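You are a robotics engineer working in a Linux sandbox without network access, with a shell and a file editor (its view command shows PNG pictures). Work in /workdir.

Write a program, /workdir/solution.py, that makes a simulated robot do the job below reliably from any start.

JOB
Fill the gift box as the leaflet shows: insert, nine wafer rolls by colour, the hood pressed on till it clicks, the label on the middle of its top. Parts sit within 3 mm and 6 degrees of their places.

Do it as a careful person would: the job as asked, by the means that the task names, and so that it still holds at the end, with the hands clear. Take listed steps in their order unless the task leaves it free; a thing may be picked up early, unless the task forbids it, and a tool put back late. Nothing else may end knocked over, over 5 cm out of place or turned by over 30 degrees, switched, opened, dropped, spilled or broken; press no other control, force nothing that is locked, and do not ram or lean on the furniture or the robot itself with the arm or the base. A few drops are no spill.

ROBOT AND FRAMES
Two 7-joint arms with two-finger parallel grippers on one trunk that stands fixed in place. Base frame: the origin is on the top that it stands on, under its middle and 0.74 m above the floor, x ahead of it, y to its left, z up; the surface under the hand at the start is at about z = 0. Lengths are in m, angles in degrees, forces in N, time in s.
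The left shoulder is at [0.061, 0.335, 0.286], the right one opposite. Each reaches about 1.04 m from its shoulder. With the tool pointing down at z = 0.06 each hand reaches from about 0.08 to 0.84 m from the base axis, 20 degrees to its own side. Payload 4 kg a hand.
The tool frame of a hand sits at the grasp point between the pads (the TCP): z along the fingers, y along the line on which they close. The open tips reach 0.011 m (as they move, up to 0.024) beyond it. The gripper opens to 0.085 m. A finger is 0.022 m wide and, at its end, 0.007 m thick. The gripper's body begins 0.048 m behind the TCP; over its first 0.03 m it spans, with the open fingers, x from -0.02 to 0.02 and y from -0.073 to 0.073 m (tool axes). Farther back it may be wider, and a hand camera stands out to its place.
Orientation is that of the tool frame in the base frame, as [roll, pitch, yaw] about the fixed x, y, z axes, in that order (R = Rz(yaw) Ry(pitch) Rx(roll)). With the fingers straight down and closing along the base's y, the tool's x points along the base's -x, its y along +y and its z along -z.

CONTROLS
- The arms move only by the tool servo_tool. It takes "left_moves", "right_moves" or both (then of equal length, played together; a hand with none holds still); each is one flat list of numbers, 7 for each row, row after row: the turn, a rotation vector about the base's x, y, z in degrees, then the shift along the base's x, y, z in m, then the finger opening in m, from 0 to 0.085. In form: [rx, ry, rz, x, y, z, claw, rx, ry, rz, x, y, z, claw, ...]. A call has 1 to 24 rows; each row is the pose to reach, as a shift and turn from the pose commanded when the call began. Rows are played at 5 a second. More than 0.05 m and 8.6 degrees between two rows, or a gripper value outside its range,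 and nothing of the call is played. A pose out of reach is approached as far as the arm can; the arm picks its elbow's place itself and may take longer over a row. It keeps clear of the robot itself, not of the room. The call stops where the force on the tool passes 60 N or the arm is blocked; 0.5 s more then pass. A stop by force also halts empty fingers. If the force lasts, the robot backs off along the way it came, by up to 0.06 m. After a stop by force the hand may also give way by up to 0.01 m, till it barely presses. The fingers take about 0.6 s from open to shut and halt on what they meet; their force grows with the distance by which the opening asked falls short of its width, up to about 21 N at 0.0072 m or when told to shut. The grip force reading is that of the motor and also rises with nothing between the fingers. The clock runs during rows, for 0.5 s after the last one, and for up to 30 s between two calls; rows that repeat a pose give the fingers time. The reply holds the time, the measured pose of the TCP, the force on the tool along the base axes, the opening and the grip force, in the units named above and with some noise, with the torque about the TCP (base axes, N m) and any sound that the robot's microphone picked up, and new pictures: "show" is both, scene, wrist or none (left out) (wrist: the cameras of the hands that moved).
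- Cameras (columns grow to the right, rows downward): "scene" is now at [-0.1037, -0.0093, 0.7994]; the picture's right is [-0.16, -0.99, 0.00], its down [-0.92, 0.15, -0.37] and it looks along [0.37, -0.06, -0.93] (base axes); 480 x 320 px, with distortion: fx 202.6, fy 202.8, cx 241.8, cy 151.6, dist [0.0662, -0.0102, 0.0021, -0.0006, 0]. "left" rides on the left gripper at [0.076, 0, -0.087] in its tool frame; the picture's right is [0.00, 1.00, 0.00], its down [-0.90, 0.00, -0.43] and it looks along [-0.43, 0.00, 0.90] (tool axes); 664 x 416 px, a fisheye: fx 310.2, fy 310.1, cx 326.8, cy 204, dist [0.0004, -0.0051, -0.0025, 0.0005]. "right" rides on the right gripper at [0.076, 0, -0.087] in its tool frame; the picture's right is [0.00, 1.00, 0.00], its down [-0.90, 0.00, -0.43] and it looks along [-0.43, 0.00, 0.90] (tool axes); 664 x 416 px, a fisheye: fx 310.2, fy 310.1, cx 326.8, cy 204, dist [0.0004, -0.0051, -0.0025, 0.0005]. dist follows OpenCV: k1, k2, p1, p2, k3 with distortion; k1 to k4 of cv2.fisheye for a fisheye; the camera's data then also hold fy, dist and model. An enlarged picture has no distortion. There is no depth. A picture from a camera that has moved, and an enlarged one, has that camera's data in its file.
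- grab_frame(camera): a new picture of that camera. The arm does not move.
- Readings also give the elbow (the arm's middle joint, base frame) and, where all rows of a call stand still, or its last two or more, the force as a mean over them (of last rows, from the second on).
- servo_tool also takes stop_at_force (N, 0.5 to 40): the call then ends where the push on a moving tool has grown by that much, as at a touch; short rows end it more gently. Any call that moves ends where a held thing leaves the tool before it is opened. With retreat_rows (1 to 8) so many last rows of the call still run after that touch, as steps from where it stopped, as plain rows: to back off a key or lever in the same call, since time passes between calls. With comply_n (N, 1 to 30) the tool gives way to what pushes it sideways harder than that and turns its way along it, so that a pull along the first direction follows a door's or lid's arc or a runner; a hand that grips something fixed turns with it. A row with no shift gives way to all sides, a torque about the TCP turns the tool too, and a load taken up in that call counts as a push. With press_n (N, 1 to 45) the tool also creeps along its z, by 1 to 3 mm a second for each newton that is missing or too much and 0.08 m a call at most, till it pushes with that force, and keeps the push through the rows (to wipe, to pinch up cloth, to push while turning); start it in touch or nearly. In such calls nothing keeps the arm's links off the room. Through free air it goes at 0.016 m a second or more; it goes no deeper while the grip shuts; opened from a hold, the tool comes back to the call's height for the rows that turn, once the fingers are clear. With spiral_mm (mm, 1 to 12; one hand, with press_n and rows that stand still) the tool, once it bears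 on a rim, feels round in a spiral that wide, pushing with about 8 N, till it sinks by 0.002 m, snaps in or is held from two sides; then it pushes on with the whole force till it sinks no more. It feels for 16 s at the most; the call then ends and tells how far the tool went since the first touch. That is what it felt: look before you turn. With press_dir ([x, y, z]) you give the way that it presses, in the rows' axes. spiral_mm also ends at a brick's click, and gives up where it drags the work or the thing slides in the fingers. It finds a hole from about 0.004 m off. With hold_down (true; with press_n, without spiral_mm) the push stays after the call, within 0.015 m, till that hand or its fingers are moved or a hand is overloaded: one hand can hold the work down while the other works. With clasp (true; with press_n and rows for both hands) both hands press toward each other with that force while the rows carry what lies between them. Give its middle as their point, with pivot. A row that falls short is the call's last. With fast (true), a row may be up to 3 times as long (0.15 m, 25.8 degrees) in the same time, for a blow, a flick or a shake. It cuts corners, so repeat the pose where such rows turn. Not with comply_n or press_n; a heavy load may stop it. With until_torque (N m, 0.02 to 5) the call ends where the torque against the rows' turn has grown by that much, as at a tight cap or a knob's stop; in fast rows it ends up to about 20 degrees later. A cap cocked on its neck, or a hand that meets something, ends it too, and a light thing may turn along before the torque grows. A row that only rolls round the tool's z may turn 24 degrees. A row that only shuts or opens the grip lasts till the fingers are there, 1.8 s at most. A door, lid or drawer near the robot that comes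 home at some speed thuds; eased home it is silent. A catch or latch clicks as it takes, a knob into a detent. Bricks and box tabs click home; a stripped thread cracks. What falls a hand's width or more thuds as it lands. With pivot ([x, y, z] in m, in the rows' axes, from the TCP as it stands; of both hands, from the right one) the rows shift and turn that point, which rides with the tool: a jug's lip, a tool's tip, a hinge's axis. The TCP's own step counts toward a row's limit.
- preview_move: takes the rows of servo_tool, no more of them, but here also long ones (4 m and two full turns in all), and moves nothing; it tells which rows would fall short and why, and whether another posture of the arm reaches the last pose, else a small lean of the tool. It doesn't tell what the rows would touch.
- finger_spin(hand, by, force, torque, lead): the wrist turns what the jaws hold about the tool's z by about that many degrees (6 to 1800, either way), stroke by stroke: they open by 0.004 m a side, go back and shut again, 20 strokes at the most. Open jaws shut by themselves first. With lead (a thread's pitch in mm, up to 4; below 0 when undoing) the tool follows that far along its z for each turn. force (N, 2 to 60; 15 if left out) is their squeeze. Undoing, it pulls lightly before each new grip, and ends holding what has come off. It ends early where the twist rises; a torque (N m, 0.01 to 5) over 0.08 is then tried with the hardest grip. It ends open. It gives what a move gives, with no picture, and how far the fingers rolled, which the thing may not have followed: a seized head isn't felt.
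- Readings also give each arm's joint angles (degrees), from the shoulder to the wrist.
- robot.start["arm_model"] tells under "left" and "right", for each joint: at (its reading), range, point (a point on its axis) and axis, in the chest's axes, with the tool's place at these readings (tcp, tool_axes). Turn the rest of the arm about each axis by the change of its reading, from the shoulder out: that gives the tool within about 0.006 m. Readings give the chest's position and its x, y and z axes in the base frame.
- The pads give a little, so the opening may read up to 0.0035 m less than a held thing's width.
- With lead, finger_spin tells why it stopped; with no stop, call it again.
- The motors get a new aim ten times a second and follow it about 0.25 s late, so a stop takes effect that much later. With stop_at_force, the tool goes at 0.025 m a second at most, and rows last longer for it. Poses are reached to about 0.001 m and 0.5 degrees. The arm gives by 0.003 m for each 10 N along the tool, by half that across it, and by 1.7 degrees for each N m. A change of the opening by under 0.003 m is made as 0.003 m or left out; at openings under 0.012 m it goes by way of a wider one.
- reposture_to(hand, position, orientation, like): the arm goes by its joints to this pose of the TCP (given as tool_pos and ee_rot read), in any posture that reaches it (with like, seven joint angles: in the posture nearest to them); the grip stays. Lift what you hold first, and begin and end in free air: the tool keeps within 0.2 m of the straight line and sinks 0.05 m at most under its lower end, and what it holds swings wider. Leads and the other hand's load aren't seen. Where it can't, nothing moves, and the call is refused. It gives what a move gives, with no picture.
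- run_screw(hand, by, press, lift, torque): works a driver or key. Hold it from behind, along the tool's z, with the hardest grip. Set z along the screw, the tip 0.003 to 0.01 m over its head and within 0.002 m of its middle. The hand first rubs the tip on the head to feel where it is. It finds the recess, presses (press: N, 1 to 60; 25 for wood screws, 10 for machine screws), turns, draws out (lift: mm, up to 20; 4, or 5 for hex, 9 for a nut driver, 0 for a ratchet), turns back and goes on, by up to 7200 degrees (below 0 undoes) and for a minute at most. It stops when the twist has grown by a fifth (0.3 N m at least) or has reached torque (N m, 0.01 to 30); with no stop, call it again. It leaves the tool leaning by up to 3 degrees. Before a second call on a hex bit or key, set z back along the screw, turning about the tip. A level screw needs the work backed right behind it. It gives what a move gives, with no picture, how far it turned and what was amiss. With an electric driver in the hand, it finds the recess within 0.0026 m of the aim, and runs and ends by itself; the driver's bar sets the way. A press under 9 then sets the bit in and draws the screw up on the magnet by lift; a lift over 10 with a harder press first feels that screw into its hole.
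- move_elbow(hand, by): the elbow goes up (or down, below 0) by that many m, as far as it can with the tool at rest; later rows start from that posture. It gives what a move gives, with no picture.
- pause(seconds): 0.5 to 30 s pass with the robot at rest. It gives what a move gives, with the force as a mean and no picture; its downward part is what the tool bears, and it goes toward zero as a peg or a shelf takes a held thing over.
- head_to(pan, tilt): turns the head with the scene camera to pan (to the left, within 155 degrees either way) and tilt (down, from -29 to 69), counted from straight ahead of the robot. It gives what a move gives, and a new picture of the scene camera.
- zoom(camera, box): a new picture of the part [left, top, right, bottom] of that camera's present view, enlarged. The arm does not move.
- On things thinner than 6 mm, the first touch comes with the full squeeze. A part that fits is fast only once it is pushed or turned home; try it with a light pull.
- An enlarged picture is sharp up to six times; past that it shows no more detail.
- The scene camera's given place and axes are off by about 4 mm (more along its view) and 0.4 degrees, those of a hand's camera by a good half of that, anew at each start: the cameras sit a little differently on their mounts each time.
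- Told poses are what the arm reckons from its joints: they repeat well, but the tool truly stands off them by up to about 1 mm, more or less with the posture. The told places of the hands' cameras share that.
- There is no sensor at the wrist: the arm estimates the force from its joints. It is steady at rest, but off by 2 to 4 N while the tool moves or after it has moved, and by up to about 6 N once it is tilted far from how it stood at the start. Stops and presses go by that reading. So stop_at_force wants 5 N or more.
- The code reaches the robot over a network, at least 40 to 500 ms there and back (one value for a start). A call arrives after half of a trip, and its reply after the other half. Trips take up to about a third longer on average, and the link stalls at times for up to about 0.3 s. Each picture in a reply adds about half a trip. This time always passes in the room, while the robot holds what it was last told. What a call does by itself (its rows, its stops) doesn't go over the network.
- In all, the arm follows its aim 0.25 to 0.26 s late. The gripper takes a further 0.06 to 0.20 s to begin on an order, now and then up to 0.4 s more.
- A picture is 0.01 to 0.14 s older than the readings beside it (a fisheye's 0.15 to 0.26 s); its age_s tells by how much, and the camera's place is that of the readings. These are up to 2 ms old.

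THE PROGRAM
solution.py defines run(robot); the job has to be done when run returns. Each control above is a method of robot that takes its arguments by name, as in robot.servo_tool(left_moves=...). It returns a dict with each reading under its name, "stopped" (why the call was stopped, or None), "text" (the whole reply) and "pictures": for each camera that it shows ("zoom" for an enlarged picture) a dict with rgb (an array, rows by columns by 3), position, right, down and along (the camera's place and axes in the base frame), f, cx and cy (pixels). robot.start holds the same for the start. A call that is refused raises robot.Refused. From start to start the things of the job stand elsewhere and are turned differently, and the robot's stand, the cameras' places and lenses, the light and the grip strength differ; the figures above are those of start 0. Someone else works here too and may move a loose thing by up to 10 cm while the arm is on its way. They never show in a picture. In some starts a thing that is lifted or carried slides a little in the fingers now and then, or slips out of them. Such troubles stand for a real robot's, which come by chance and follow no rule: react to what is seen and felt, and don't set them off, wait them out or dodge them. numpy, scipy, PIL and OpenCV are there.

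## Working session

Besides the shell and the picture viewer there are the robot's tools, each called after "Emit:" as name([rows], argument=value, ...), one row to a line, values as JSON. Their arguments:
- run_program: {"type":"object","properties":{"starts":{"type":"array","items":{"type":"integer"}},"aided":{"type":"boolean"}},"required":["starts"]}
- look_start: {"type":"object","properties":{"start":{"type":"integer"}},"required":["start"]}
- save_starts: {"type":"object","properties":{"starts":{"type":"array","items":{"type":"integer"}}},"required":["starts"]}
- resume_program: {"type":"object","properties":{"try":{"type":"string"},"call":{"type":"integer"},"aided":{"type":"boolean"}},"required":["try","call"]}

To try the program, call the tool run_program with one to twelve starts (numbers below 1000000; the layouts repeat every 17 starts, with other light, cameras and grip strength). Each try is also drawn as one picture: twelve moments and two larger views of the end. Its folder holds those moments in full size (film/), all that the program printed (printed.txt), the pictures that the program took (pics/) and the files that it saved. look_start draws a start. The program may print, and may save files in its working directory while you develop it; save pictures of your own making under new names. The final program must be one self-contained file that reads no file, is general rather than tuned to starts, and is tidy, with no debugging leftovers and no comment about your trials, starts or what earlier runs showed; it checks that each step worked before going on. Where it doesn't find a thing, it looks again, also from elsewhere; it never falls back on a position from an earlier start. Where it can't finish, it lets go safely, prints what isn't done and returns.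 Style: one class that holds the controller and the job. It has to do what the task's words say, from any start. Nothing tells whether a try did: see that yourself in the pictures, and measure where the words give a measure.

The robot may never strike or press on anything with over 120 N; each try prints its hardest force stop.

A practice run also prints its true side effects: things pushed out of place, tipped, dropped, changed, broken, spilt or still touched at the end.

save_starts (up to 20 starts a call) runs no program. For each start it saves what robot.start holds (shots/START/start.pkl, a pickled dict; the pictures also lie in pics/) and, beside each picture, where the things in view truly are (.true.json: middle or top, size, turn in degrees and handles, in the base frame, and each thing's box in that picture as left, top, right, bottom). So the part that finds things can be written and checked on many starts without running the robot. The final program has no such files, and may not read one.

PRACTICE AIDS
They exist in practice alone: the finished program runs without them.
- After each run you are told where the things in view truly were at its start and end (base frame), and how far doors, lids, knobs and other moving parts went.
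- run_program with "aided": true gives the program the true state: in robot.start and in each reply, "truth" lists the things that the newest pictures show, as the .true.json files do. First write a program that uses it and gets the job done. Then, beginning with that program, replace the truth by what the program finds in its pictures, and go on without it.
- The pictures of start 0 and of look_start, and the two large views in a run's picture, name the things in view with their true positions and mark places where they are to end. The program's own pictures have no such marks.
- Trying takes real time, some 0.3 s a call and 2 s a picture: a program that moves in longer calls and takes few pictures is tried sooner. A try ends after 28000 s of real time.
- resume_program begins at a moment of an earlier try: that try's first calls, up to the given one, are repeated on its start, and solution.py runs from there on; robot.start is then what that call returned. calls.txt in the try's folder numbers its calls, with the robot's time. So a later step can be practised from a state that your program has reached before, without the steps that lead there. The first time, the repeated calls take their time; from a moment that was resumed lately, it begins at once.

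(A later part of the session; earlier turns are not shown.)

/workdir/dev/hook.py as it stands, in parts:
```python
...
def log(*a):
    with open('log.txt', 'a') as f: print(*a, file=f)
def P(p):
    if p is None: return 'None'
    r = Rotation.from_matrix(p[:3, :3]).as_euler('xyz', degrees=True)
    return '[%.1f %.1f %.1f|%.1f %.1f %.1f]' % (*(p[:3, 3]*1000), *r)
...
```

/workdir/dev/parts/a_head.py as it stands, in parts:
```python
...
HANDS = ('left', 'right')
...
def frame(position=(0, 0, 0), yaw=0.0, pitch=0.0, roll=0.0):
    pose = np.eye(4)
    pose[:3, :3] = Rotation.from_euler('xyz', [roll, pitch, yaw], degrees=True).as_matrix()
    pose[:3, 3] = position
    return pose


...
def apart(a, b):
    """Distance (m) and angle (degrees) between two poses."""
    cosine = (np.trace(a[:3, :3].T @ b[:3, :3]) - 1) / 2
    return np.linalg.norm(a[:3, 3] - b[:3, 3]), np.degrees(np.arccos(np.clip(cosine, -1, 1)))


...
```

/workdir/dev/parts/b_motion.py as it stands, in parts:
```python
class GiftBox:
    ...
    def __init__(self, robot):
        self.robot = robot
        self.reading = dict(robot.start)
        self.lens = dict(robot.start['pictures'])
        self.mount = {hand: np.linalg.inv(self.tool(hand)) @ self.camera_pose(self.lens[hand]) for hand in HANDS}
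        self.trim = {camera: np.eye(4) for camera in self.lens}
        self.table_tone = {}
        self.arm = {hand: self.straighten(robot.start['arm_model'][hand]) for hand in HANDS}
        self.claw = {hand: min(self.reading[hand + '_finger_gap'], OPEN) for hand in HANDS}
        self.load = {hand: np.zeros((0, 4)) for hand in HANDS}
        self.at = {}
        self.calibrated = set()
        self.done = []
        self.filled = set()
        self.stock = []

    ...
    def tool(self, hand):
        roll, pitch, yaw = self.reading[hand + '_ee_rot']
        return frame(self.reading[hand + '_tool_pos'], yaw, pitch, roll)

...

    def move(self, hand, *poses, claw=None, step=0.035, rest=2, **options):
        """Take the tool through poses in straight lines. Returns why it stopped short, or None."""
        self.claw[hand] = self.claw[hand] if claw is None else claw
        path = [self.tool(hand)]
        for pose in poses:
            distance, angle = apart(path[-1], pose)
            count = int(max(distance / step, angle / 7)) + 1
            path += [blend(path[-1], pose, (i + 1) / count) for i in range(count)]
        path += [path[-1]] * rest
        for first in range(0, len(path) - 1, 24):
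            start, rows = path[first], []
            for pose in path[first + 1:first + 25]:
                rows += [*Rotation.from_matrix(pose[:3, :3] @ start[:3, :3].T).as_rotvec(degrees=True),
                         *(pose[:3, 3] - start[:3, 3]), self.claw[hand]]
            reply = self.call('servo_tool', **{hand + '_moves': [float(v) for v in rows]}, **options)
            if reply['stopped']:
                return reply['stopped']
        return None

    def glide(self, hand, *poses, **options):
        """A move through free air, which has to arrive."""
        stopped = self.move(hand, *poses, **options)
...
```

```bash
cd /workdir && cat dev/parts/d_job.py
```

```text
    # ------------------------------------------------------------------ knowing where things are

    def corners(self, name, pose, margin):
        length, width, height = SIZE[name]
        height = 0.02 if name == 'hood' else height
        return carry(pose, list(product((-length / 2 - margin, length / 2 + margin),
                                        (-width / 2 - margin, width / 2 + margin), (0, height))))

    def roll_balls(self, top):
        return moved(top, chain((0, 0, -0.002), (0, 0, 0.008 - ROLL_LENGTH), 0.0088, 14))

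    def hole(self, index):
        """The pose of a hole's mouth."""
        return self.at['insert'] @ frame((*HOLES[index], SIZE['insert'][2]))

    def hide_box_contents(self, shot, name):
        for index in self.filled:
            self.hide(shot, moved(self.hole(index), chain((0, 0, 0.012), (0, 0, 0.056), 0.0105, 9)))

    def survey(self):
        """Find everything that still lies on the table with the head camera, the arms out of its way."""
        for hand in HANDS:
            self.park(hand)
        wanted = {'base': range(0, 180, 3), 'insert': range(0, 360, 3), 'hood': range(0, 180, 2),
                  'rack': range(-135, -45, 3), 'block': range(0, 360, 6)}
        for pan, tilt in ((0, 60), (15, 66), (-15, 54)):
            self.lens['scene'] = self.call('head_to', pan=pan, tilt=tilt)['pictures']['scene']
            shots = [self.look('scene', np.array(list(product((0.08, 0.56), (y - 0.24, y + 0.24), (0,)))))
                     for y in (0, -0.34, 0.34)]
            for name, yaws in list(wanted.items()):
                pose, score = self.search(shots, name, (0.31, 0, 0), (0.23, 0.5), yaws)
                if score > SURE[name]:
                    self.at[name] = pose
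                    del wanted[name]
                    if name == 'rack':
                        self.stock = self.rack_colours(shots, pose)
            if 'leaflet' not in self.at:
                shot = self.look('scene', np.array(list(product((0.35, 0.8), (-0.45, 0.45), (0,)))))
                self.at['leaflet'] = self.search([shot], 'leaflet', (0.62, 0, 0), (0.2, 0.3), range(-123, -56, 3))[0]
            if not wanted:
                return
        raise RuntimeError('not found: ' + ', '.join(wanted))

    def measure(self, hand, name, shot=None, wide=True):
        """Measure a thing that stands on the table from where the hand is. Returns whether it was seen."""
        guess = self.at[name]
        near = shot or self.look(hand, self.corners(name, guess, 0.025))
        for reach, turn in ((0.03, 12), (0.13, 180 if name in ('insert', 'block') else 90))[:1 + wide]:
            shot = near if reach < 0.1 else self.look(hand, self.corners(name, guess, 0.12))
            yaws = yaw_of(guess) + np.arange(-turn, turn + 1, 2 if name == 'hood' else 3)
            pose, score = self.search([shot], name, guess[:3, 3], reach, yaws)
            if score < 0.8 * SURE[name]:
                continue
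            share = 1
            if name == 'rack':
                self.stock = self.rack_colours([shot], pose)
            else:
                pose, share = self.fit([shot], name, pose, (0.005, 0.005, 0, 0, 0, 3))
            if share > (0.4 if name == 'hood' else 0.65):
                self.at[name] = pose
                return True
        return False

    def view_from_above(self, hand, name, height=0.15, twists=(0, 60, -60, 120, -120)):
        """Bring the hand's camera over a thing; twists are the wrist's angles to choose from."""
        place = self.at[name][:3, 3] * (1, 1, 0)
        heading = np.degrees(np.arctan2(*(place - self.arm[hand].shoulder)[1::-1]))
        views = [frame(place + (0, 0, z), heading + 180 + turn) @ DOWN
                 for z in (height, height + 0.07) for turn in twists]
        costs = [self.effort(hand, view, OPEN, rise=0) + rank for rank, view in enumerate(views)]
        self.go(hand, views[int(np.argmin(costs))], OPEN)

    def calibrate(self, hand):
        """Fit the camera's true place on the hand from three views of the base."""
        self.park(OTHER[hand])
        for _ in range(3):
            shots, places = [], []
            for turn, height in ((0, 0.19), (120, 0.14), (-120, 0.14)):
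                self.view_from_above(hand, 'base', height, (turn, turn + 20, turn - 20))
                shots.append(self.look(hand, self.corners('base', self.at['base'], 0.03)))
                if not self.measure(hand, 'base', shots[-1]):
                    raise RuntimeError('the base is not where it was')
                places.append(self.at['base'])
            if max(apart(places[0], place)[0] for place in places) < 0.015:
                self.at['base'], share = self.fit(shots, 'base', places[0], (0.005, 0.005, 0, 0, 0, 3), 0.007, True)
                if share > 0.8:
                    return self.calibrated.add(hand)
        raise RuntimeError(f'the {hand} camera could not be calibrated')

    def measure_box(self, hand, shot):
        """Measure the base, and the insert in it, in a picture. Returns whether they were seen."""
        if 'insert' not in self.done:
            return self.measure(hand, 'base', shot)
        inside = np.linalg.inv(self.at['base']) @ self.at['insert']
        self.hide_box_contents(shot, 'insert')
        pose, share = self.fit([shot], 'insert', self.at['insert'], (0.003, 0.003, 0.0005, 0, 0, 1.5))
        if share < 0.7:
            return False
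        self.at['insert'], self.at['base'] = pose, pose @ np.linalg.inv(inside)
        return True

    # ------------------------------------------------------------------ insert and hood

    def hold_on(self, name, yaw, lean, offset):
        """The tool's pose, in the part's own frame, that holds the insert or hood across its width."""
        _, width, height = SIZE[name]
        depth = {'insert': 0.0115, 'hood': 0.028}[name] - 0.011 * abs(np.sin(np.radians(lean)))
        return self.pinch(frame((offset, 0, height - depth)), yaw, lean, width)

    def seat(self, name, turn):
        return self.at['base'] @ frame((0, 0, SEAT[name]), turn)

    def plan_part(self, name):
        """Choose the hand, its hold and the way round in which the part goes onto the base."""
        claw, best = SIZE[name][1] + 0.014, (500, None)
        touch = (name, 'base', 'filling', 'insert') if name == 'hood' else (name, 'base')
        for hand in HANDS:
            other = OTHER[hand]
            place, yaw = PARK[other]
            rival = self.arm_balls(other, self.inverse(other, frame(place, yaw) @ DOWN)[0], OPEN)
            for lean, offset, yaw in product((0, 8, -8, 15, -15, 22, 30, 38), (0, 0.012, -0.012, 0.025, -0.025), (0, 180)):
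                cost = abs(lean) + 600 * abs(offset)
                if cost < best[0]:
                    hold = self.hold_on(name, yaw, lean, offset)
                    cost += self.effort(hand, self.at[name] @ hold, claw, (name,), rival)
                    for turn in (0, 180) if cost < best[0] else ():
                        total = cost + self.effort(hand, self.seat(name, turn) @ hold, claw, touch, rival)
                        if total < best[0]:
                            best = (total, (hand, hold, turn))
        if best[1] is None:
            raise RuntimeError(f'no hand can take the {name}')
        return best[1]

    def part_balls(self, name):
        length, width, height = SIZE[name]
        radius = min(width, height) / 2
        return np.concatenate([chain((radius / 2 - length / 2, y, z), (length / 2 - radius / 2, y, z), radius, 12)
                               for y in {radius - width / 2, width / 2 - radius} for z in {radius, height - radius}])

    def fetch_part(self, name):
        """Pick up the insert or hood. Returns the hand, the part's pose in its tool frame, and the turn."""
        width = SIZE[name][1]
        for _ in range(4):
            hand, hold, turn = self.plan_part(name)
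            planned = self.at[name]
            self.park(OTHER[hand])
            self.go(hand, self.aloft(hand, planned @ hold, OPEN), OPEN)
            for height in (0.05 if name == 'insert' else 0.045, None):
                if not self.measure(hand, name):
                    raise RuntimeError(f'the {name} is not where it was')
                distance, angle = apart(planned, self.at[name])
                if distance > 0.02 or angle > 10:
                    break
                if height:
                    self.glide(hand, raised(self.at[name] @ hold, height), step=0.02)
            else:
                break
        else:
            raise RuntimeError(f'the {name} does not stay in its place')
        grasp = self.at[name] @ hold
        self.glide(hand, raised(grasp, 0.04), claw=width + 0.014)
        if self.move(hand, grasp, step=0.005, stop_at_force=10):
            raise RuntimeError(f'the fingers met something on the way to the {name}')
        self.grip(hand, width - SQUEEZE[name])
        if self.reading[hand + '_finger_gap'] < self.claw[hand] + 0.0005:
            raise RuntimeError(f'the fingers missed the {name}')
        inside = np.linalg.inv(self.tool(hand)) @ self.at.pop(name)
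        self.load[hand] = moved(inside, self.part_balls(name))
        self.glide(hand, raised(self.tool(hand), 0.02), step=0.008, rest=0)
        return hand, inside, turn

    def aim_part(self, hand, name, inside, turn):
        """From beside the base, see it and the held part in one picture. Returns the part's pose in hand."""
        for _ in range(3):
            planned = self.at['base']
            views = [self.aloft(hand, self.seat(name, turn) @ frame((0, side, 0)) @ np.linalg.inv(inside), self.claw[hand])
                     for side in (0.1, -0.1)]
            self.go(hand, min(views, key=lambda view: self.effort(hand, view, self.claw[hand], rise=0)))
            held = self.tool(hand) @ inside
            shot = self.look(hand, np.r_[self.corners(name, held, 0.005), self.corners('base', planned, 0.01)])
            held, share = self.fit([shot], name, held, (0.004, 0.002, 0.003, 0.5, 3, 1))
            if share < (0.4 if name == 'hood' else 0.65):
                raise RuntimeError(f'the {name} is not in the hand as it should be')
            inside = np.linalg.inv(self.tool(hand)) @ held
            if name == 'insert':
                self.hide(shot, moved(held, self.part_balls(name) * (1, 1, 1, 1.3)))
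            if not self.measure_box(hand, shot):
                raise RuntimeError('the base is not where it was')
            if apart(planned, self.at['base'])[0] < 0.015:
                return inside
        raise RuntimeError('the base does not stay in its place')

    def release(self, hand, claw):
        self.grip(hand, claw)
        self.load[hand] = np.zeros((0, 4))

    def place_insert(self):
        hand, inside, turn = self.fetch_part('insert')
        inside = self.aim_part(hand, 'insert', inside, turn)
        seated = self.seat('insert', turn) @ np.linalg.inv(inside)
        self.glide(hand, self.aloft(hand, seated, self.claw[hand]), raised(seated, 0.024), step=0.02)
        self.glide(hand, raised(seated, 0.022))
        stopped = self.move(hand, raised(seated, 0.0008), step=0.0015, stop_at_force=7)
        self.release(hand, SIZE['insert'][1] + 0.012)
        self.glide(hand, raised(self.tool(hand), 0.09), step=0.02)
        self.grip(hand, OPEN)
        shot = self.look(hand, self.corners('base', self.at['base'], 0.02))
        self.at['insert'], share = self.fit([shot], 'insert', self.seat('insert', turn), (0.003, 0.003, 0.003, 2, 2, 2))
        self.at['base'], share = self.fit([shot], 'base', self.at['base'], (0.003, 0.003, 0, 0, 0, 2))
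        self.done.append('insert')

    # ------------------------------------------------------------------ rolls

    def plan_roll(self, colour):
        """Choose a roll of this colour, a hole for it, the hand, and the hand's poses on the roll."""
        best = (500, None)
        slot = next((slot for slot, kind in enumerate(self.stock) if kind == colour), None)
        if slot is None:
            raise RuntimeError(f'no {colour} roll is left in the rack')
        top = frame(carry(self.at['rack'], (*SLOTS[slot], ROLL_TOP)))
        holes = [index for index in FILLING[colour] if index not in self.filled]
        for hand, lean in product(('right', 'left'), (0, 8, -8, 14, 20, 25, 30)):
            cost = abs(lean) + 60 * (hand == 'left')
            if cost > best[0]:
                continue
            hold = self.pinch(frame((0.005 * np.tan(np.radians(lean)), 0, -0.014 + 0.0001 * abs(lean))), 0, lean, 0)
            picks = [(self.effort(hand, top @ frame(yaw=yaw) @ hold, 0.03, ('stock',)), yaw) for yaw in range(0, 360, 15)]
            for index, turn in product(holes, (90, -90)):
                inward = turn * HOLES[index][1] > 0
                goal = self.hole(index) @ frame((0, 0, 0.058), turn)
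                total = cost + self.effort(hand, goal @ hold, 0.02, ('filling',)) + inward * (6 + abs(lean))
                if total < best[0]:
                    wrist = self.posture(hand, goal @ hold, 0.02, ('filling',))[1][6]
                    for effort, yaw in picks:
                        if total + effort < best[0]:
                            swing = min(abs(q[6] - wrist) for q in self.inverse(hand, top @ frame(yaw=yaw) @ hold))
                            if total + effort + 0.02 * swing < best[0]:
                                best = (total + effort + 0.02 * swing, (hand, slot, yaw, hold, index, turn))
        if best[1] is None:
            raise RuntimeError(f'no hand can bring a {colour} roll to its hole')
        return best[1]

    def see_roll_top(self, hand, colour, place, reach):
        """The pose of the top of a standing roll near a place, or None."""
        shot = self.look(hand, place + np.array(list(product((-0.03, 0.03), (-0.03, 0.03), (0,)))))
        top, score = self.search([shot], colour, place, reach, [0])
        if score < 0.35:
            return None
        top, share = self.fit([shot], 'roll top', top, (0.003, 0.003, 0, 0, 0, 0), 0.0015)
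        return top if share > 0.35 else None

    def place_roll(self, colour):
        hand, slot, yaw, hold, index, turn = self.plan_roll(colour)
        self.park(OTHER[hand])
        top = frame(carry(self.at['rack'], (*SLOTS[slot], ROLL_TOP)))
        self.go(hand, raised(top @ frame(yaw=yaw) @ hold, 0.04), 0.03)
        top = self.see_roll_top(hand, colour, top[:3, 3], 0.014)
        if top is None:
            raise RuntimeError(f'the {colour} roll is not where it was')
        grasp = top @ frame(yaw=yaw) @ hold
        self.glide(hand, raised(grasp, 0.025), raised(grasp, 0.002), step=0.01)
        self.glide(hand, grasp)
        self.grip(hand, 0.012)
        if self.reading[hand + '_finger_gap'] < 0.0126:
            raise RuntimeError(f'the fingers missed the {colour} roll')
        inside = np.linalg.inv(self.tool(hand)) @ top @ frame(yaw=yaw)
        inside[1, 3] = 0
        self.stock[slot] = None
        self.load[hand] = self.roll_balls(inside)
        self.glide(hand, raised(self.tool(hand), 0.035), step=0.01, rest=0)
        self.sink_roll(hand, inside, index, turn)
        self.release(hand, 0.021)
        self.glide(hand, raised(self.tool(hand), 0.045), step=0.015)
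        self.filled.add(index)
        top = self.see_roll_top(hand, colour, raised(self.hole(index), ROLL_SHOWS)[:3, 3], 0.006)

    def sink_roll(self, hand, inside, index, turn):
        """Bring the held roll into its hole.

        A picture tells well on which line of sight the roll's foot lies but not how far along it, so the
        foot passes the hole's mouth along that line.
        """
        def tool_for(height, slant=True):
            upright = self.hole(index) @ frame((0, 0, ROLL_LENGTH), turn) @ np.linalg.inv(inside)
            sight = self.hole(index)[:3, 3] - (upright @ self.mount[hand] @ self.trim[hand])[:3, 3]
            return shifted(upright, height * sight / sight[2]) if slant else raised(upright, height)

        self.go(hand, tool_for(0.07, False), touch=('filling',))
        self.glide(hand, tool_for(0.015, False), step=0.02)
        for _ in range(4):
            held, mouth = self.tool(hand) @ inside, self.hole(index)
            shot = self.look(hand, np.r_[carry(mouth, list(product((-0.05, 0.05), (-0.03, 0.03), (0,)))),
                                         carry(held, list(product((-0.012, 0.012), (0,), (0.005,))))])
            held, share = self.fit([shot], 'roll', held, (0.0005, 0.001, 0.002, 1, 3, 0), 0.003)
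            if share < 0.4:
                raise RuntimeError('the roll is not in the hand as it should be')
            inside = np.linalg.inv(self.tool(hand)) @ held
            self.hide(shot, self.roll_balls(held))
            if not self.measure_box(hand, shot):
                raise RuntimeError('the box is not where it was')
            if apart(self.tool(hand), tool_for(0.005))[0] < 0.0015:
                break
            self.glide(hand, tool_for(0.005), step=0.006)
        if self.move(hand, tool_for(0.003), tool_for(-0.002), tool_for(-0.005, False), step=0.0015, stop_at_force=6) \
                or self.move(hand, tool_for(ROLL_SHOWS - ROLL_LENGTH + 0.003, False), step=0.003, stop_at_force=6):
            raise RuntimeError('the roll met something at its hole')

    def place_rolls(self):
        self.park('left')
        self.view_from_above('right', 'rack', 0.19)
        self.measure('right', 'rack')
        for colour, holes in FILLING.items():
            while set(holes) - self.filled:
                self.place_roll(colour)

    def place_hood(self):
        hand, inside, turn = self.fetch_part('hood')
        inside = self.aim_part(hand, 'hood', inside, turn)
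        seated = self.seat('hood', turn) @ np.linalg.inv(inside)
        self.glide(hand, self.aloft(hand, seated, self.claw[hand]), step=0.02)
        self.glide(hand, raised(seated, 0.035), step=0.01)
        self.look(hand, self.corners('base', self.at['base'], 0.02))
        self.glide(hand, raised(seated, 0.014), step=0.006)
        stopped = self.move(hand, raised(seated, 0.0005), step=0.001, stop_at_force=7)
        self.release(hand, SIZE['hood'][1] + 0.014)
        self.glide(hand, raised(self.tool(hand), 0.05), step=0.02)
        self.at['hood'] = self.seat('hood', turn)
        self.look(hand, self.corners('base', self.at['base'], 0.02))
        self.grip(hand, 0)
        top = self.pinch(self.at['hood'] @ frame((0, 0, SIZE['hood'][2])), yaw_of(self.tool(hand) @ DOWN) - yaw_of(self.at['hood']), 0, 0)
        self.glide(hand, raised(top, 0.01), step=0.01)
        self.move(hand, raised(top, -0.002), step=0.002, stop_at_force=5)
        for force in (10, 20, 30, 40):
            self.move(hand, rest=8, press_n=force)
        self.glide(hand, raised(top, 0.05), step=0.02)
        self.look(hand, self.corners('base', self.at['base'], 0.02))

    # ------------------------------------------------------------------ the job

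    def unfold(self):
        """Lift both hands and bring the elbows up."""
        for hand in HANDS:
            pose = self.tool(hand)
            out = pose[:2, 3] - self.arm[hand].shoulder[:2]
            pose[:3, 3] = *(pose[:2, 3] - out * max(0, 1 - 0.4 / np.linalg.norm(out))), 0.38
            self.move(hand, raised(self.tool(hand), max(0, 0.33 - self.tool(hand)[2, 3])), pose, rest=0)
            if abs(self.joints(hand)[2]) > 20:
                self.call('move_elbow', hand=hand, by=0.25)

    def run(self):
        self.unfold()
        self.survey()
        self.calibrate('left')
        self.calibrate('right')
        self.place_insert()
        self.place_rolls()
        self.place_hood()
        for hand in HANDS:
            self.park(hand)


def run(robot):
    GiftBox(robot).run()
```

```bash
cd /workdir && cat dev/hook.py dev/build.py dev/sim.py dev/p1.py dev/p2.py dev/off.py dev/mont.py; ls runs
```

```text
# ================================================================== DEV HOOKS
import pickle, traceback, os
np.set_printoptions(precision=4, suppress=True, linewidth=200)
def log(*a):
    with open('log.txt', 'a') as f: print(*a, file=f)
def P(p):
    if p is None: return 'None'
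    r = Rotation.from_matrix(p[:3, :3]).as_euler('xyz', degrees=True)
    return '[%.1f %.1f %.1f|%.1f %.1f %.1f]' % (*(p[:3, 3]*1000), *r)
class Spy:
    def __init__(s, r, n=0): s.__dict__.update(r=r, n=n, pic=0, truth=None)
    def __getattr__(s, k):
        a = getattr(s.r, k)
        if k in ('start', 'Refused'): return a
        def f(**kw):
            s.n += 1
            try: rep = a(**kw)
            except s.r.Refused as e:
                log('  #%d REFUSED' % s.n, k, str(e)[:200]); raise
            if rep.get('truth'): s.truth = rep['truth']
            if k == 'zoom': s.pic = s.n; s.last_pic = rep['pictures']['zoom']
            elif k in ('servo_tool', 'reposture_to', 'pause', 'move_elbow'):
                h = kw.get('hand') or ('left' if 'left_moves' in kw else 'right')
                extra = [l[:230] for l in rep['text'].split('\n') if l.strip() and not any(w in l for w in ('time:', '_tool_pos', '_ee_rot', '_force:', '_torque', '_gap', 'angles', '_elbow', 'chest', 'head pan', 'allow a turn', '_mean', 'truth'))]
                log('  #%d %.0fs %s %s' % (s.n, rep['time'], k[:3], h[0]), [round(v*1000, 1) for v in rep[h+'_tool_pos']], rep[h+'_ee_rot'], 'F', rep[h+'_contact_force'], 'g %.1f %.1f' % (rep[h+'_finger_gap']*1000, rep[h+'_finger_force']),
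                    [int(v) for v in rep[h+'_joint angles']] if k[0] in 'rm' else {a: b for a, b in kw.items() if 'moves' not in a} or '', ('STOP '+str(rep['stopped'])) if rep['stopped'] else '', extra or '')
            return rep
        return f
def overlay(g, shot, name, pose, path):
    sc = 1.5; im = cv2.resize(shot.rgb[..., ::-1], None, fx=sc, fy=sc, interpolation=cv2.INTER_CUBIC); eye = g.eye(shot)
    cs, _ = cv2.findContours(cv2.resize(shot.hidden, None, fx=sc, fy=sc).astype(np.uint8), cv2.RETR_LIST, cv2.CHAIN_APPROX_NONE); cv2.drawContours(im, cs, -1, (255, 128, 0), 1)
    for pts, tan, look in g.outline(name, carry(np.linalg.inv(pose), eye[:3, 3])):
        f, n, s, seen, clear = g.edge_points(shot, eye, carry(pose, pts), tan@pose[:3, :3].T, look, .0007)
        for uv, col in ((g.project(shot, carry(pose, pts)), (255, 0, 255)), (f[clear], (255, 255, 0))):
            for u, v in uv:
                if abs(u)+abs(v) < 5000: cv2.circle(im, (int((u+.5)*sc*16-8), int((v+.5)*sc*16-8)), 20, col, -1, cv2.LINE_AA, 4)
    cv2.imwrite(path, im, [cv2.IMWRITE_JPEG_QUALITY, 88])
def state(g): return {k: v for k, v in g.__dict__.items() if k not in ('robot', 'reading')}
class Dev(GiftBox):
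    def develop(s, camera, picture, points):
        shot = super().develop(camera, picture, points); shot.rgb = picture['rgb']; shot.n = s.robot.pic
        cv2.imwrite('z%03d.png' % shot.n, picture['rgb'][..., ::-1])
        pickle.dump(dict(camera=camera, pic={k: v for k, v in picture.items() if k != 'rgb'}, trim=s.trim, tone=s.table_tone, at=s.at, filled=s.filled, mount=s.mount,
                         reading={k: v for k, v in s.reading.items() if k not in ('pictures', 'text', 'truth', 'arm_model')}, truth=s.robot.truth), open('z%03d.pkl' % shot.n, 'wb'))
        return shot
    def search(s, shots, name, *a, **k):
        p, sc = super().search(shots, name, *a, **k); log('  z%d search %s %.2f' % (shots[0].n, name, sc), P(p)); return p, sc
    def fit(s, shots, name, pose, *a, **k):
        p, sh = super().fit(shots, name, pose, *a, **k); d = np.linalg.inv(pose)@p
        log('  z%d fit %s %.2f' % (shots[0].n, name, sh), P(p), 'd', P(d), ('trim '+P(s.trim[shots[0].camera])) if len(shots) > 1 else '')
        overlay(s, shots[0], name, p, 'f%03d_%s.jpg' % (shots[0].n, name.replace(' ', ''))); return p, sh
def traced(name):
    def f(s, *a, **k):
        log('> %s #%d' % (name, s.robot.n), [x for x in a if isinstance(x, (str, int, float))])
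        if name.startswith(('place_', 'press_')) or name in ('survey',): pickle.dump(state(s), open('s%03d_%s.pkl' % (s.robot.n, name), 'wb'))
        try: r = getattr(GiftBox, name)(s, *a, **k)
        except RuntimeError as e:
            log('! %s: %s' % (name, str(e)[:200])); raise
        if name.startswith('plan_'): log('<', name, [P(x) if getattr(x, 'shape', 0) == (4, 4) else x for x in r])
        return r
    return f
for _n in dir(GiftBox):
    if _n.startswith(('place_', 'plan_', 'fetch_', 'aim_', 'press_', 'sink_', 'recover')) or _n in ('survey', 'calibrate'): setattr(Dev, _n, traced(_n))
RESUME = None
def run(robot):
    try:
        if RESUME:
            g = Dev.__new__(Dev); g.__dict__.update(pickle.load(open(RESUME[0], 'rb'))); g.robot = Spy(robot, int(os.path.basename(RESUME[0])[1:4])); g.reading = dict(robot.start)
            exec(RESUME[1], globals(), {'g': g})
        else:
            Dev(Spy(robot)).run()
    except Exception:
        log(traceback.format_exc()); print(traceback.format_exc()[-400:])
import sys
s=''.join(open('dev/parts/%s.py'%n).read() for n in ('a_head','b_motion','c_vision','d_job'))
open('dev/core.py','w').write(s)
if len(sys.argv)>1:
    s+=open('dev/hook.py').read()
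    if len(sys.argv)>3: s=s.replace('RESUME = None','RESUME = %r'%((sys.argv[2],open(sys.argv[3]).read() if sys.argv[3].endswith('.py') else sys.argv[3]),))
open('solution.py','w').write(s); compile(s,'solution.py','exec')
"""offline planner harness"""
import pickle, json, glob, time, sys
exec(open('dev/core.py').read())
np.set_printoptions(precision=3, suppress=True, linewidth=190)
NAMES={'gift box base':'base','holed insert':'insert','clear hood':'hood','roll rack':'rack','label block':'block','leaflet':'leaflet'}
class R:
    class Refused(Exception): pass
def layout(i):
    r=R(); r.start=pickle.load(open('shots/%d/start.pkl'%i,'rb')); g=GiftBox(r)
    for f in glob.glob('shots/%d/pics/*.true.json'%i):
        T=json.load(open(f)); T=T['things'] if isinstance(T,dict) else T
        for t in T:
            if t['name'] in NAMES: g.at[NAMES[t['name']]]=frame([*t['centre'][:2],0],t['yaw'])
    g.stock=['pink','pink','green','pink','chocolate','green','pink','chocolate','green']
    return g
def setq(g,hand,q):
    T=g.forward(hand,q)[1]; g.reading[hand+'_joint angles']=list(q); g.reading[hand+'_tool_pos']=list(T[:3,3]); g.reading[hand+'_ee_rot']=list(Rotation.from_matrix(T[:3,:3]).as_euler('xyz',degrees=True))
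def parked(g):
    for h in HANDS: setq(g,h,g.inverse(h,frame(PARK[h][0],PARK[h][1])@DOWN)[0])
def lean_of(hold): return -round(np.degrees(np.arctan2(hold[2,0],-hold[2,2])))
exec(open('dev/sim.py').read())
for i in range(17):
    g=layout(i); parked(g); t0=time.time(); s='%2d '%i
    if len(g.at)<6: print(i,'missing',set(NAMES.values())-set(g.at)); continue
    try:
        hand,hold,turn=g.plan_part('insert'); q=g.posture(hand,g.at['insert']@hold,.061,('insert',)); 
        s+='ins %s lean %d off %.0f gap %.0f |'%(hand[0],lean_of(hold),(hold@frame((0,0,.0213)))[0,3]*1000,1000*g.gaps(hand,q[1],.061,('insert',)).min())
    except RuntimeError as e: s+=str(e); turn=0
    g.at['insert']=g.seat('insert',turn)
    for c in FILLING:
        for k in FILLING[c]:
            try: hand,slot,yaw,hold,index,turn=g.plan_roll(c)
            except RuntimeError as e: s+=' X'; continue
            g.stock[slot]=None; g.filled.add(index); s+=' %s%d%s'%(hand[0],lean_of(hold),'i' if turn*HOLES[index][1]>0 else '')
    try:
        hand,hold,turn=g.plan_part('hood'); s+=' | hood %s lean %d off %.0f'%(hand[0],lean_of(hold),(hold@frame((0,0,.019)))[0,3]*1000)
    except RuntimeError as e: s+=str(e)
    print(s,'%.1fs'%(time.time()-t0))
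print([g.inverse(h,frame(PARK[h][0],PARK[h][1])@DOWN) for h in HANDS])
exec(open('dev/sim.py').read())
for i in range(17):
    g=layout(i); parked(g)
    rel=np.linalg.inv(g.at['insert'])@g.at['hood']
    hp=carry(rel,[(x,y,0) for x in np.linspace(-.0865,.0865,30) for y in (-.03,.03)])
    d=np.linalg.norm(np.maximum(abs(hp[:,:2])-[.08,.0236],0),axis=1).min()
    print(i,'insert',g.at['insert'][:2,3],round(yaw_of(g.at['insert'])),'hood rel',rel[:2,3],round(yaw_of(rel)),'gap %.0f'%(d*1000),'base',g.at['base'][:2,3],round(yaw_of(g.at['base'])),'block',g.at['block'][:2,3],round(yaw_of(g.at['block'])))
    if i in (2,13):
        names=list(g.obstacles())+['arm']
        for off in (0,.025,-.025,.045,-.045):
            hold=g.hold_on('insert',0,0,off); c,q=g.posture('right',g.at['insert']@hold,.061,('insert',))
            if q is not None: print('    ',off,round(c),{n:round(v*1000) for n,v in zip(names,g.gaps('right',q,.061,('insert',))) if v<.03})
"""offline harness: class with only the vision part"""
import pickle, sys, time
src=open('dev/parts/a_head.py').read()+"class GiftBox:\n"+open('dev/parts/c_vision.py').read()
exec(compile(src,'core','exec'))
np.set_printoptions(precision=2, suppress=True, linewidth=170)
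def load(f): return pickle.load(open(f+'.pkl','rb'))
def new():
    g=GiftBox(); g.table_tone={}; g.trim={k:np.eye(4) for k in ('scene','left','right')}; return g
NAMES={'gift box base':'base','holed insert':'insert','clear hood':'hood','roll rack':'rack','label block':'block','leaflet':'leaflet','gift label':'label'}
def truth(run):
    t=load(run+'/truth'); t=t['things'] if isinstance(t,dict) else t
    return {NAMES[x['name']]:x for x in t if x['name'] in NAMES},[x for x in t if 'wafer' in x['name']]
def err(p,t,sym=180):
    return np.r_[(p[:2,3]-t['centre'][:2])*1000,(yaw_of(p)-t['yaw']+sym/2)%sym-sym/2]
def undist(p):
    K=np.array([[p['f'],0,p['cx']],[0,p.get('fy',p['f']),p['cy']],[0,0,1]]); K2=K.copy(); K2[1,1]=p['f']
    q=dict(p); q['rgb']=cv2.undistort(p['rgb'],K,np.array(p['dist']),None,K2); return q
def overlay(g,shot,rgb,name,pose,sc=2,reach=.0007):
    im=cv2.resize(rgb[...,::-1],None,fx=sc,fy=sc,interpolation=cv2.INTER_CUBIC); eye=g.eye(shot)
    if shot.hidden is not None:
        cs,_=cv2.findContours(cv2.resize(shot.hidden,None,fx=sc,fy=sc).astype(np.uint8),cv2.RETR_LIST,cv2.CHAIN_APPROX_NONE); cv2.drawContours(im,cs,-1,(255,128,0),1)
    for pts,tan,look in g.outline(name,carry(np.linalg.inv(pose),eye[:3,3])):
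        f,n,s,seen,clear=g.edge_points(shot,eye,carry(pose,pts),tan@pose[:3,:3].T,look,reach)
        for uv,col in ((g.project(shot,carry(pose,pts)),(255,0,255)),(f[clear],(255,255,0))):
            for u,v in uv:
                if abs(u)+abs(v)<5000: cv2.circle(im,(int((u+.5)*sc*16-8),int((v+.5)*sc*16-8)),18,col,-1,cv2.LINE_AA,4)
    return im
def calib(run):
    g=new(); T,rolls=truth(run); c=np.r_[T['base']['centre'][:2],0]
    shots=[g.develop('right',load(run+'/base%d'%k),c+[[-.12,-.12,0],[.12,.12,0]]) for k in range(3)]
    p,sc=g.search(shots[:1],'base',c,.1,range(0,180,3)); g.fit(shots,'base',p,(.005,.005,0,0,0,3),.007,True)
    return g,T,rolls
import sys
from PIL import Image, ImageDraw
out=sys.argv[1]; cols=int(sys.argv[2]); sc=float(sys.argv[3]); fs=sys.argv[4:]
ims=[Image.open(f).convert('RGB') for f in fs]
ims=[i.resize((int(i.width*sc),int(i.height*sc)),Image.LANCZOS) for i in ims]
w=max(i.width for i in ims);h=max(i.height for i in ims)
W=Image.new('RGB',(w*cols,h*((len(ims)+cols-1)//cols)))
for n,i in enumerate(ims):
    ImageDraw.Draw(i).text((3,3),'/'.join(fs[n].split('/')[-3:]),fill=(255,255,0))
    W.paste(i,((n%cols)*w,(n//cols)*h))
W.save(out)
002_start1
003_start0
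004_start17
004_start18
004_start19
004_start20
004_start21
004_start22
004_start23
004_start24
004_start25
004_start26
004_start27
004_start28
005_start25
006_start1
007_start1
008_start0
009_start0
010_start0
011_start0
012_start0
013_start1
013_start9
014_start2
015_start8
015_start9
016_start10
```

```bash
cd /workdir && python - <<'E'
import re
p='dev/parts/b_motion.py'; s=open(p).read()
s=s.replace("""        path = [self.tool(hand)]
        for pose in poses:""","""        path = [self.commanded(hand)]
        for pose in poses:""")
s=s.replace("""            if reply['stopped']:
                return reply['stopped']
        return None
""","""            if reply['stopped']:
                break
        astray = reply['stopped'] or 'press_n' in options or apart(path[-1], self.tool(hand))[0] > 0.002
        self.aim[hand] = (self.tool(hand) if astray else path[-1])[:3, 3]
        return reply['stopped']
""")
s=s.replace("""    def move(self, hand, *poses""","""    def commanded(self, hand):
        \"\"\"The pose from which the robot counts the next rows.\"\"\"
        pose = self.tool(hand)
        pose[:3, 3] = self.aim[hand]
        return pose

    def move(self, hand, *poses""")
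s=s.replace("""        if reply['stopped']:
            raise RuntimeError(f'the {hand} arm was stopped""","""        self.aim[hand] = (self.tool(hand) if reply['stopped'] else pose)[:3, 3]
        if reply['stopped']:
            raise RuntimeError(f'the {hand} arm was stopped""")
s=s.replace("""        self.load = {hand: np.zeros((0, 4))""","""        self.aim = {hand: self.tool(hand)[:3, 3] for hand in HANDS}
        self.load = {hand: np.zeros((0, 4))""")
open(p,'w').write(s)
p='dev/hook.py'; s=open(p).read()
s=s.replace("def traced(name):","""    def move(s, hand, *poses, **k):
        r = super().move(hand, *poses, **k)
        if poses: log('       err', P(np.linalg.inv(frame(poses[-1][:3, 3]))@s.tool(hand)@np.linalg.inv(poses[-1])@frame(poses[-1][:3, 3])))
        return r
def traced(name):""")
open(p,'w').write(s)
E
python dev/build.py dev && python dev/p1.py
```

```text
 0 ins r lean 8 off 0 gap 20 | r8 r0 r8 r14 r0 r-8 r0 r0 r0 | hood r lean 0 off 0 1.4s
 1 ins r lean 0 off 0 gap 20 | r8 r0 r8 r8 r0 r0 r0 r0 r0 | hood l lean 0 off 0 1.5s
 2 no hand can take the insert r8 r0 r8 r14 r0 r8 r0 r0 r0 | hood r lean 0 off 0 1.4s
 3 ins r lean -8 off -0 gap 14 | r14 r8 r25i r25i r14 r14 r0 r-8 r-8 | hood r lean 0 off 0 1.9s
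 4 ins r lean 0 off 0 gap 20 | r0 r0 r-8 r-8 r0 r0 r0 r0 r0 | hood l lean 0 off 0 1.5s
 5 ins r lean 0 off 0 gap 19 | r0 r0 r0 r8 r0 r0 r0 r0 r0 | hood l lean 0 off 0 1.3s
 6 ins r lean 8 off -0 gap 20 | r20 r8 r25 r25i r14 r14 r0 r-8 r-8 | hood r lean 0 off 0 1.9s
 7 ins r lean -15 off 0 gap 18 | r14 r8 r25i r25i r14 r14 r0 r8 r-8 | hood r lean 0 off 0 2.0s
 8 ins r lean 0 off 0 gap 20 | r8 r0 r8 r14 r-8 r-8 r0 r0 r0 | hood r lean 0 off 0 1.3s
 9 ins r lean 0 off 0 gap 14 | r8 r0 r-8 r-8 r0 r0 r0 r0 r0 | hood l lean 0 off 0 1.5s
10 ins r lean 0 off 0 gap 20 | r-8 r0 r8 r14 r0 r-8 r0 r0 r0 | hood r lean 0 off 0 1.3s
11 ins r lean 0 off 0 gap 20 | r8 r0 r8 r14 r0 r-8 r0 r0 r0 | hood r lean 0 off 0 1.3s
12 ins r lean 15 off 25 gap 21 | r0 r0 r0 r-8 r0 r0 r0 r0 r0 | hood l lean 0 off 0 1.3s
13 no hand can take the insert r0 r0 r8 r20 r8 r8 r0 r0 r0 | hood r lean 8 off 0 1.2s
14 ins r lean 0 off 0 gap 15 | r0 r0 r0 r-8 r0 r0 r0 r0 r0 | hood l lean 0 off 0 1.4s
15 ins r lean 0 off 25 gap 20 | r0 r0 r8i r8i r0 r0 r0 r0 r0i | hood r lean 0 off 0 1.4s
16 ins l lean 0 off 0 gap 20 | r8 r0 r8 r-8 r0 r0 r0 r0 r0 | hood l lean 0 off 0 1.4s
[[array([-40.847,  -4.896,   0.   , 101.385,  -0.004,  83.512,   0.847])], [array([-2.47 , -7.399,  0.   , 96.224,  0.005, 91.181,  2.469])]]
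```

View /workdir/start0/pics/000_scene.png

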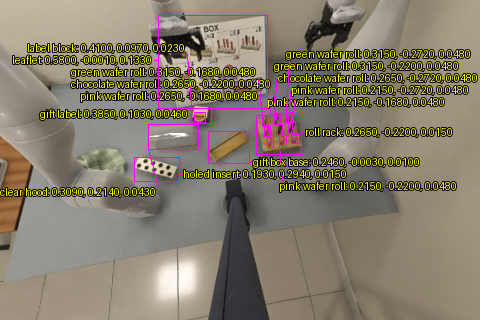

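Emit:
run_program(starts=[1], aided=true)

```text
start 1: the program ran to its end; ended at 33 s after 16 calls; force stops 0; side effects: none; picture: runs/017_start1/film.png
truly, at the start (base frame, m): gift box base middle [0.293, -0.139, 0.01], turned 40.0 degrees; holed insert middle [0.23, 0.103, 0.015], turned -94.0 degrees; pink wafer roll middle [0.265, -0.268, 0.048], turned -90.0 degrees; pink wafer roll middle [0.265, -0.32, 0.048], turned -90.0 degrees; pink wafer roll middle [0.265, -0.372, 0.048], turned -90.0 degrees; pink wafer roll middle [0.315, -0.268, 0.048], turned -90.0 degrees; chocolate wafer roll middle [0.315, -0.32, 0.048], turned -90.0 degrees; chocolate wafer roll middle [0.315, -0.372, 0.048], turned -90.0 degrees; green wafer roll middle [0.365, -0.268, 0.048], turned -90.0 degrees; green wafer roll middle [0.365, -0.32, 0.048], turned -90.0 degrees; green wafer roll middle [0.365, -0.372, 0.048], turned -90.0 degrees; gift label middle [0.42, -0.031, 0.046], turned -89.0 degrees; clear hood middle [0.376, 0.118, 0.043], turned -70.0 degrees; label block middle [0.446, -0.031, 0.023], turned -89.0 degrees; leaflet middle [0.632, -0.025, 0.133], turned -90.0 degrees; roll rack middle [0.315, -0.32, 0.015], turned -90.0 degrees
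truly, at the end (base frame, m): gift box base middle [0.293, -0.139, 0.01], turned 40.0 degrees; holed insert middle [0.23, 0.103, 0.015], turned -94.0 degrees; pink wafer roll middle [0.265, -0.268, 0.048], turned -90.0 degrees; pink wafer roll middle [0.265, -0.32, 0.048], turned -90.0 degrees; pink wafer roll middle [0.265, -0.372, 0.048], turned -90.0 degrees; pink wafer roll middle [0.315, -0.268, 0.048], turned -90.0 degrees; chocolate wafer roll middle [0.315, -0.32, 0.048], turned -90.0 degrees; chocolate wafer roll middle [0.315, -0.372, 0.048], turned -90.0 degrees; green wafer roll middle [0.365, -0.268, 0.048], turned -90.0 degrees; green wafer roll middle [0.365, -0.32, 0.048], turned -90.0 degrees; green wafer roll middle [0.365, -0.372, 0.048], turned -90.0 degrees; gift label middle [0.42, -0.031, 0.046], turned -89.0 degrees; clear hood middle [0.376, 0.118, 0.043], turned -70.0 degrees; label block middle [0.446, -0.031, 0.023], turned -89.0 degrees; roll rack middle [0.315, -0.32, 0.015], turned -90.0 degrees; leaflet middle [0.632, -0.025, 0.133], turned -90.0 degrees
()
    ~~~~~~~~~~~~~~~~~~~^^
  File "solution.py", line 1035, in run
    self.calibrate('left')
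    ~~~~~~~~~~~~~~^^^^^^^^
  File "solution.py", line 1107, in f
    try: r = getattr(GiftBox, name)(s, *a, **k)
             ~~~~~~~~~~~~~~~~~~~~~~^^^^^^^^^^^^
  File "solution.py", line 764, in calibrate
    raise RuntimeError('the base is not where it was')
RuntimeError: the base is not where it was
```

```bash
cd /workdir && cut -c1-220 runs/017_start1/log.txt | head -60; ls runs/017_start1
```

```text
  #1 2s ser l [324.4, 30.6, 379.7] [-179.9, 0.2, 180.0] F [0.7, 0.1, -1.1] g 85.3 0.0   
       err [-0.2 0.6 -0.3|-0.1 -0.2 -0.0]
  #2 3s ser r [427.8, -486.1, 380.5] [180.0, 0.1, 179.9] F [0.8, 1.0, 1.1] g 85.3 0.1   
       err [-0.5 0.1 0.5|-0.0 -0.1 0.0]
  #3 4s mov r [427.9, -486.2, 380.1] [180.0, 0.1, 179.9] F [0.6, 1.0, 0.9] g 85.3 0.0 [10, 13, 45, 81, -9, 89, -146]  ['right hand out of reach, approached as far as the arm can: row 1']
> survey #3 []
  #4 11s rep l [270.0, 510.2, 360.5] [179.9, 0.1, 40.0] F [1.4, -1.2, 0.9] g 85.3 0.1 [-42, -4, -1, 101, 0, 83, 1]  
  #5 12s ser l [270.0, 510.3, 360.1] [-179.8, -0.2, 40.0] F [1.7, -0.1, 0.4] g 85.3 0.1   
       err [0.0 0.3 0.1|0.3 -0.0 0.0]
  #6 21s rep r [320.4, -340.1, 399.7] [-179.9, 0.1, -0.2] F [0.8, 1.6, 0.2] g 85.3 0.1 [1, -7, 3, 96, 0, 91, 1]  
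  #7 22s ser r [320.2, -340.1, 399.7] [-180.0, -0.4, 0.3] F [0.7, 1.2, 0.2] g 85.3 0.0   
       err [0.2 -0.1 -0.3|0.0 -0.4 0.3]
  z9 search base 0.80 [295.0 -138.0 0.0|0.0 0.0 39.0]
  z9 search insert 0.78 [233.5 105.0 0.0|0.0 0.0 -93.0]
  z9 search hood 0.38 [380.5 121.5 0.0|0.0 0.0 110.0]
  z9 search rack 0.78 [316.0 -321.0 0.0|0.0 0.0 -90.0]
  z9 search block 0.90 [449.5 -30.0 0.0|0.0 0.0 -90.0]
  z12 search leaflet 0.57 [640.0 -25.0 0.0|0.0 0.0 -90.0]
> calibrate #12 ['left']
  #13 31s rep l [294.6, -137.5, 189.7] [-179.8, 0.1, -63.2] F [2.1, 1.1, -0.4] g 85.3 0.0 [62, 34, -1, 80, 1, 65, 0]  
  #14 33s ser l [294.9, -137.3, 190.1] [-179.9, 0.0, -63.1] F [2.0, 0.9, -0.2] g 85.3 0.0   
       err [-0.1 0.7 0.1|0.0 -0.1 0.3]
  z15 search base 0.89 [295.0 -138.0 0.0|0.0 0.0 39.0]
  z15 fit base 0.50 [292.6 -137.7 0.0|0.0 0.0 40.3] d [-1.6 1.7 0.0|0.0 0.0 1.3] 
  z16 search base 0.87 [295.0 -138.0 0.0|0.0 0.0 39.0]
  z16 fit base 0.26 [297.4 -136.3 0.0|0.0 0.0 38.8] d [2.9 -0.2 0.0|0.0 0.0 -0.2] 
! calibrate: the base is not where it was
Traceback (most recent call last):
  File "solution.py", line 1122, in run
    Dev(Spy(robot)).run()
    ~~~~~~~~~~~~~~~~~~~^^
  File "solution.py", line 1035, in run
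    self.calibrate('left')
    ~~~~~~~~~~~~~~^^^^^^^^
  File "solution.py", line 1107, in f
    try: r = getattr(GiftBox, name)(s, *a, **k)
             ~~~~~~~~~~~~~~~~~~~~~~^^^^^^^^^^^^
  File "solution.py", line 764, in calibrate
    raise RuntimeError('the base is not where it was')
RuntimeError: the base is not where it was

calls.txt
f015_base.jpg
f016_base.jpg
film
film.png
log.txt
pics
printed.txt
s003_survey.pkl
solution.py
z009.pkl
z009.png
z010.pkl
z010.png
z011.pkl
z011.png
z012.pkl
z012.png
z015.pkl
z015.png
z016.pkl
z016.png
```

```bash
cd /workdir && python dev/mont.py /tmp/m.png 2 1 runs/017_start1/z009.png runs/017_start1/z011.png runs/017_start1/z015.png runs/017_start1/z016.png
```

```text
(no output)
```

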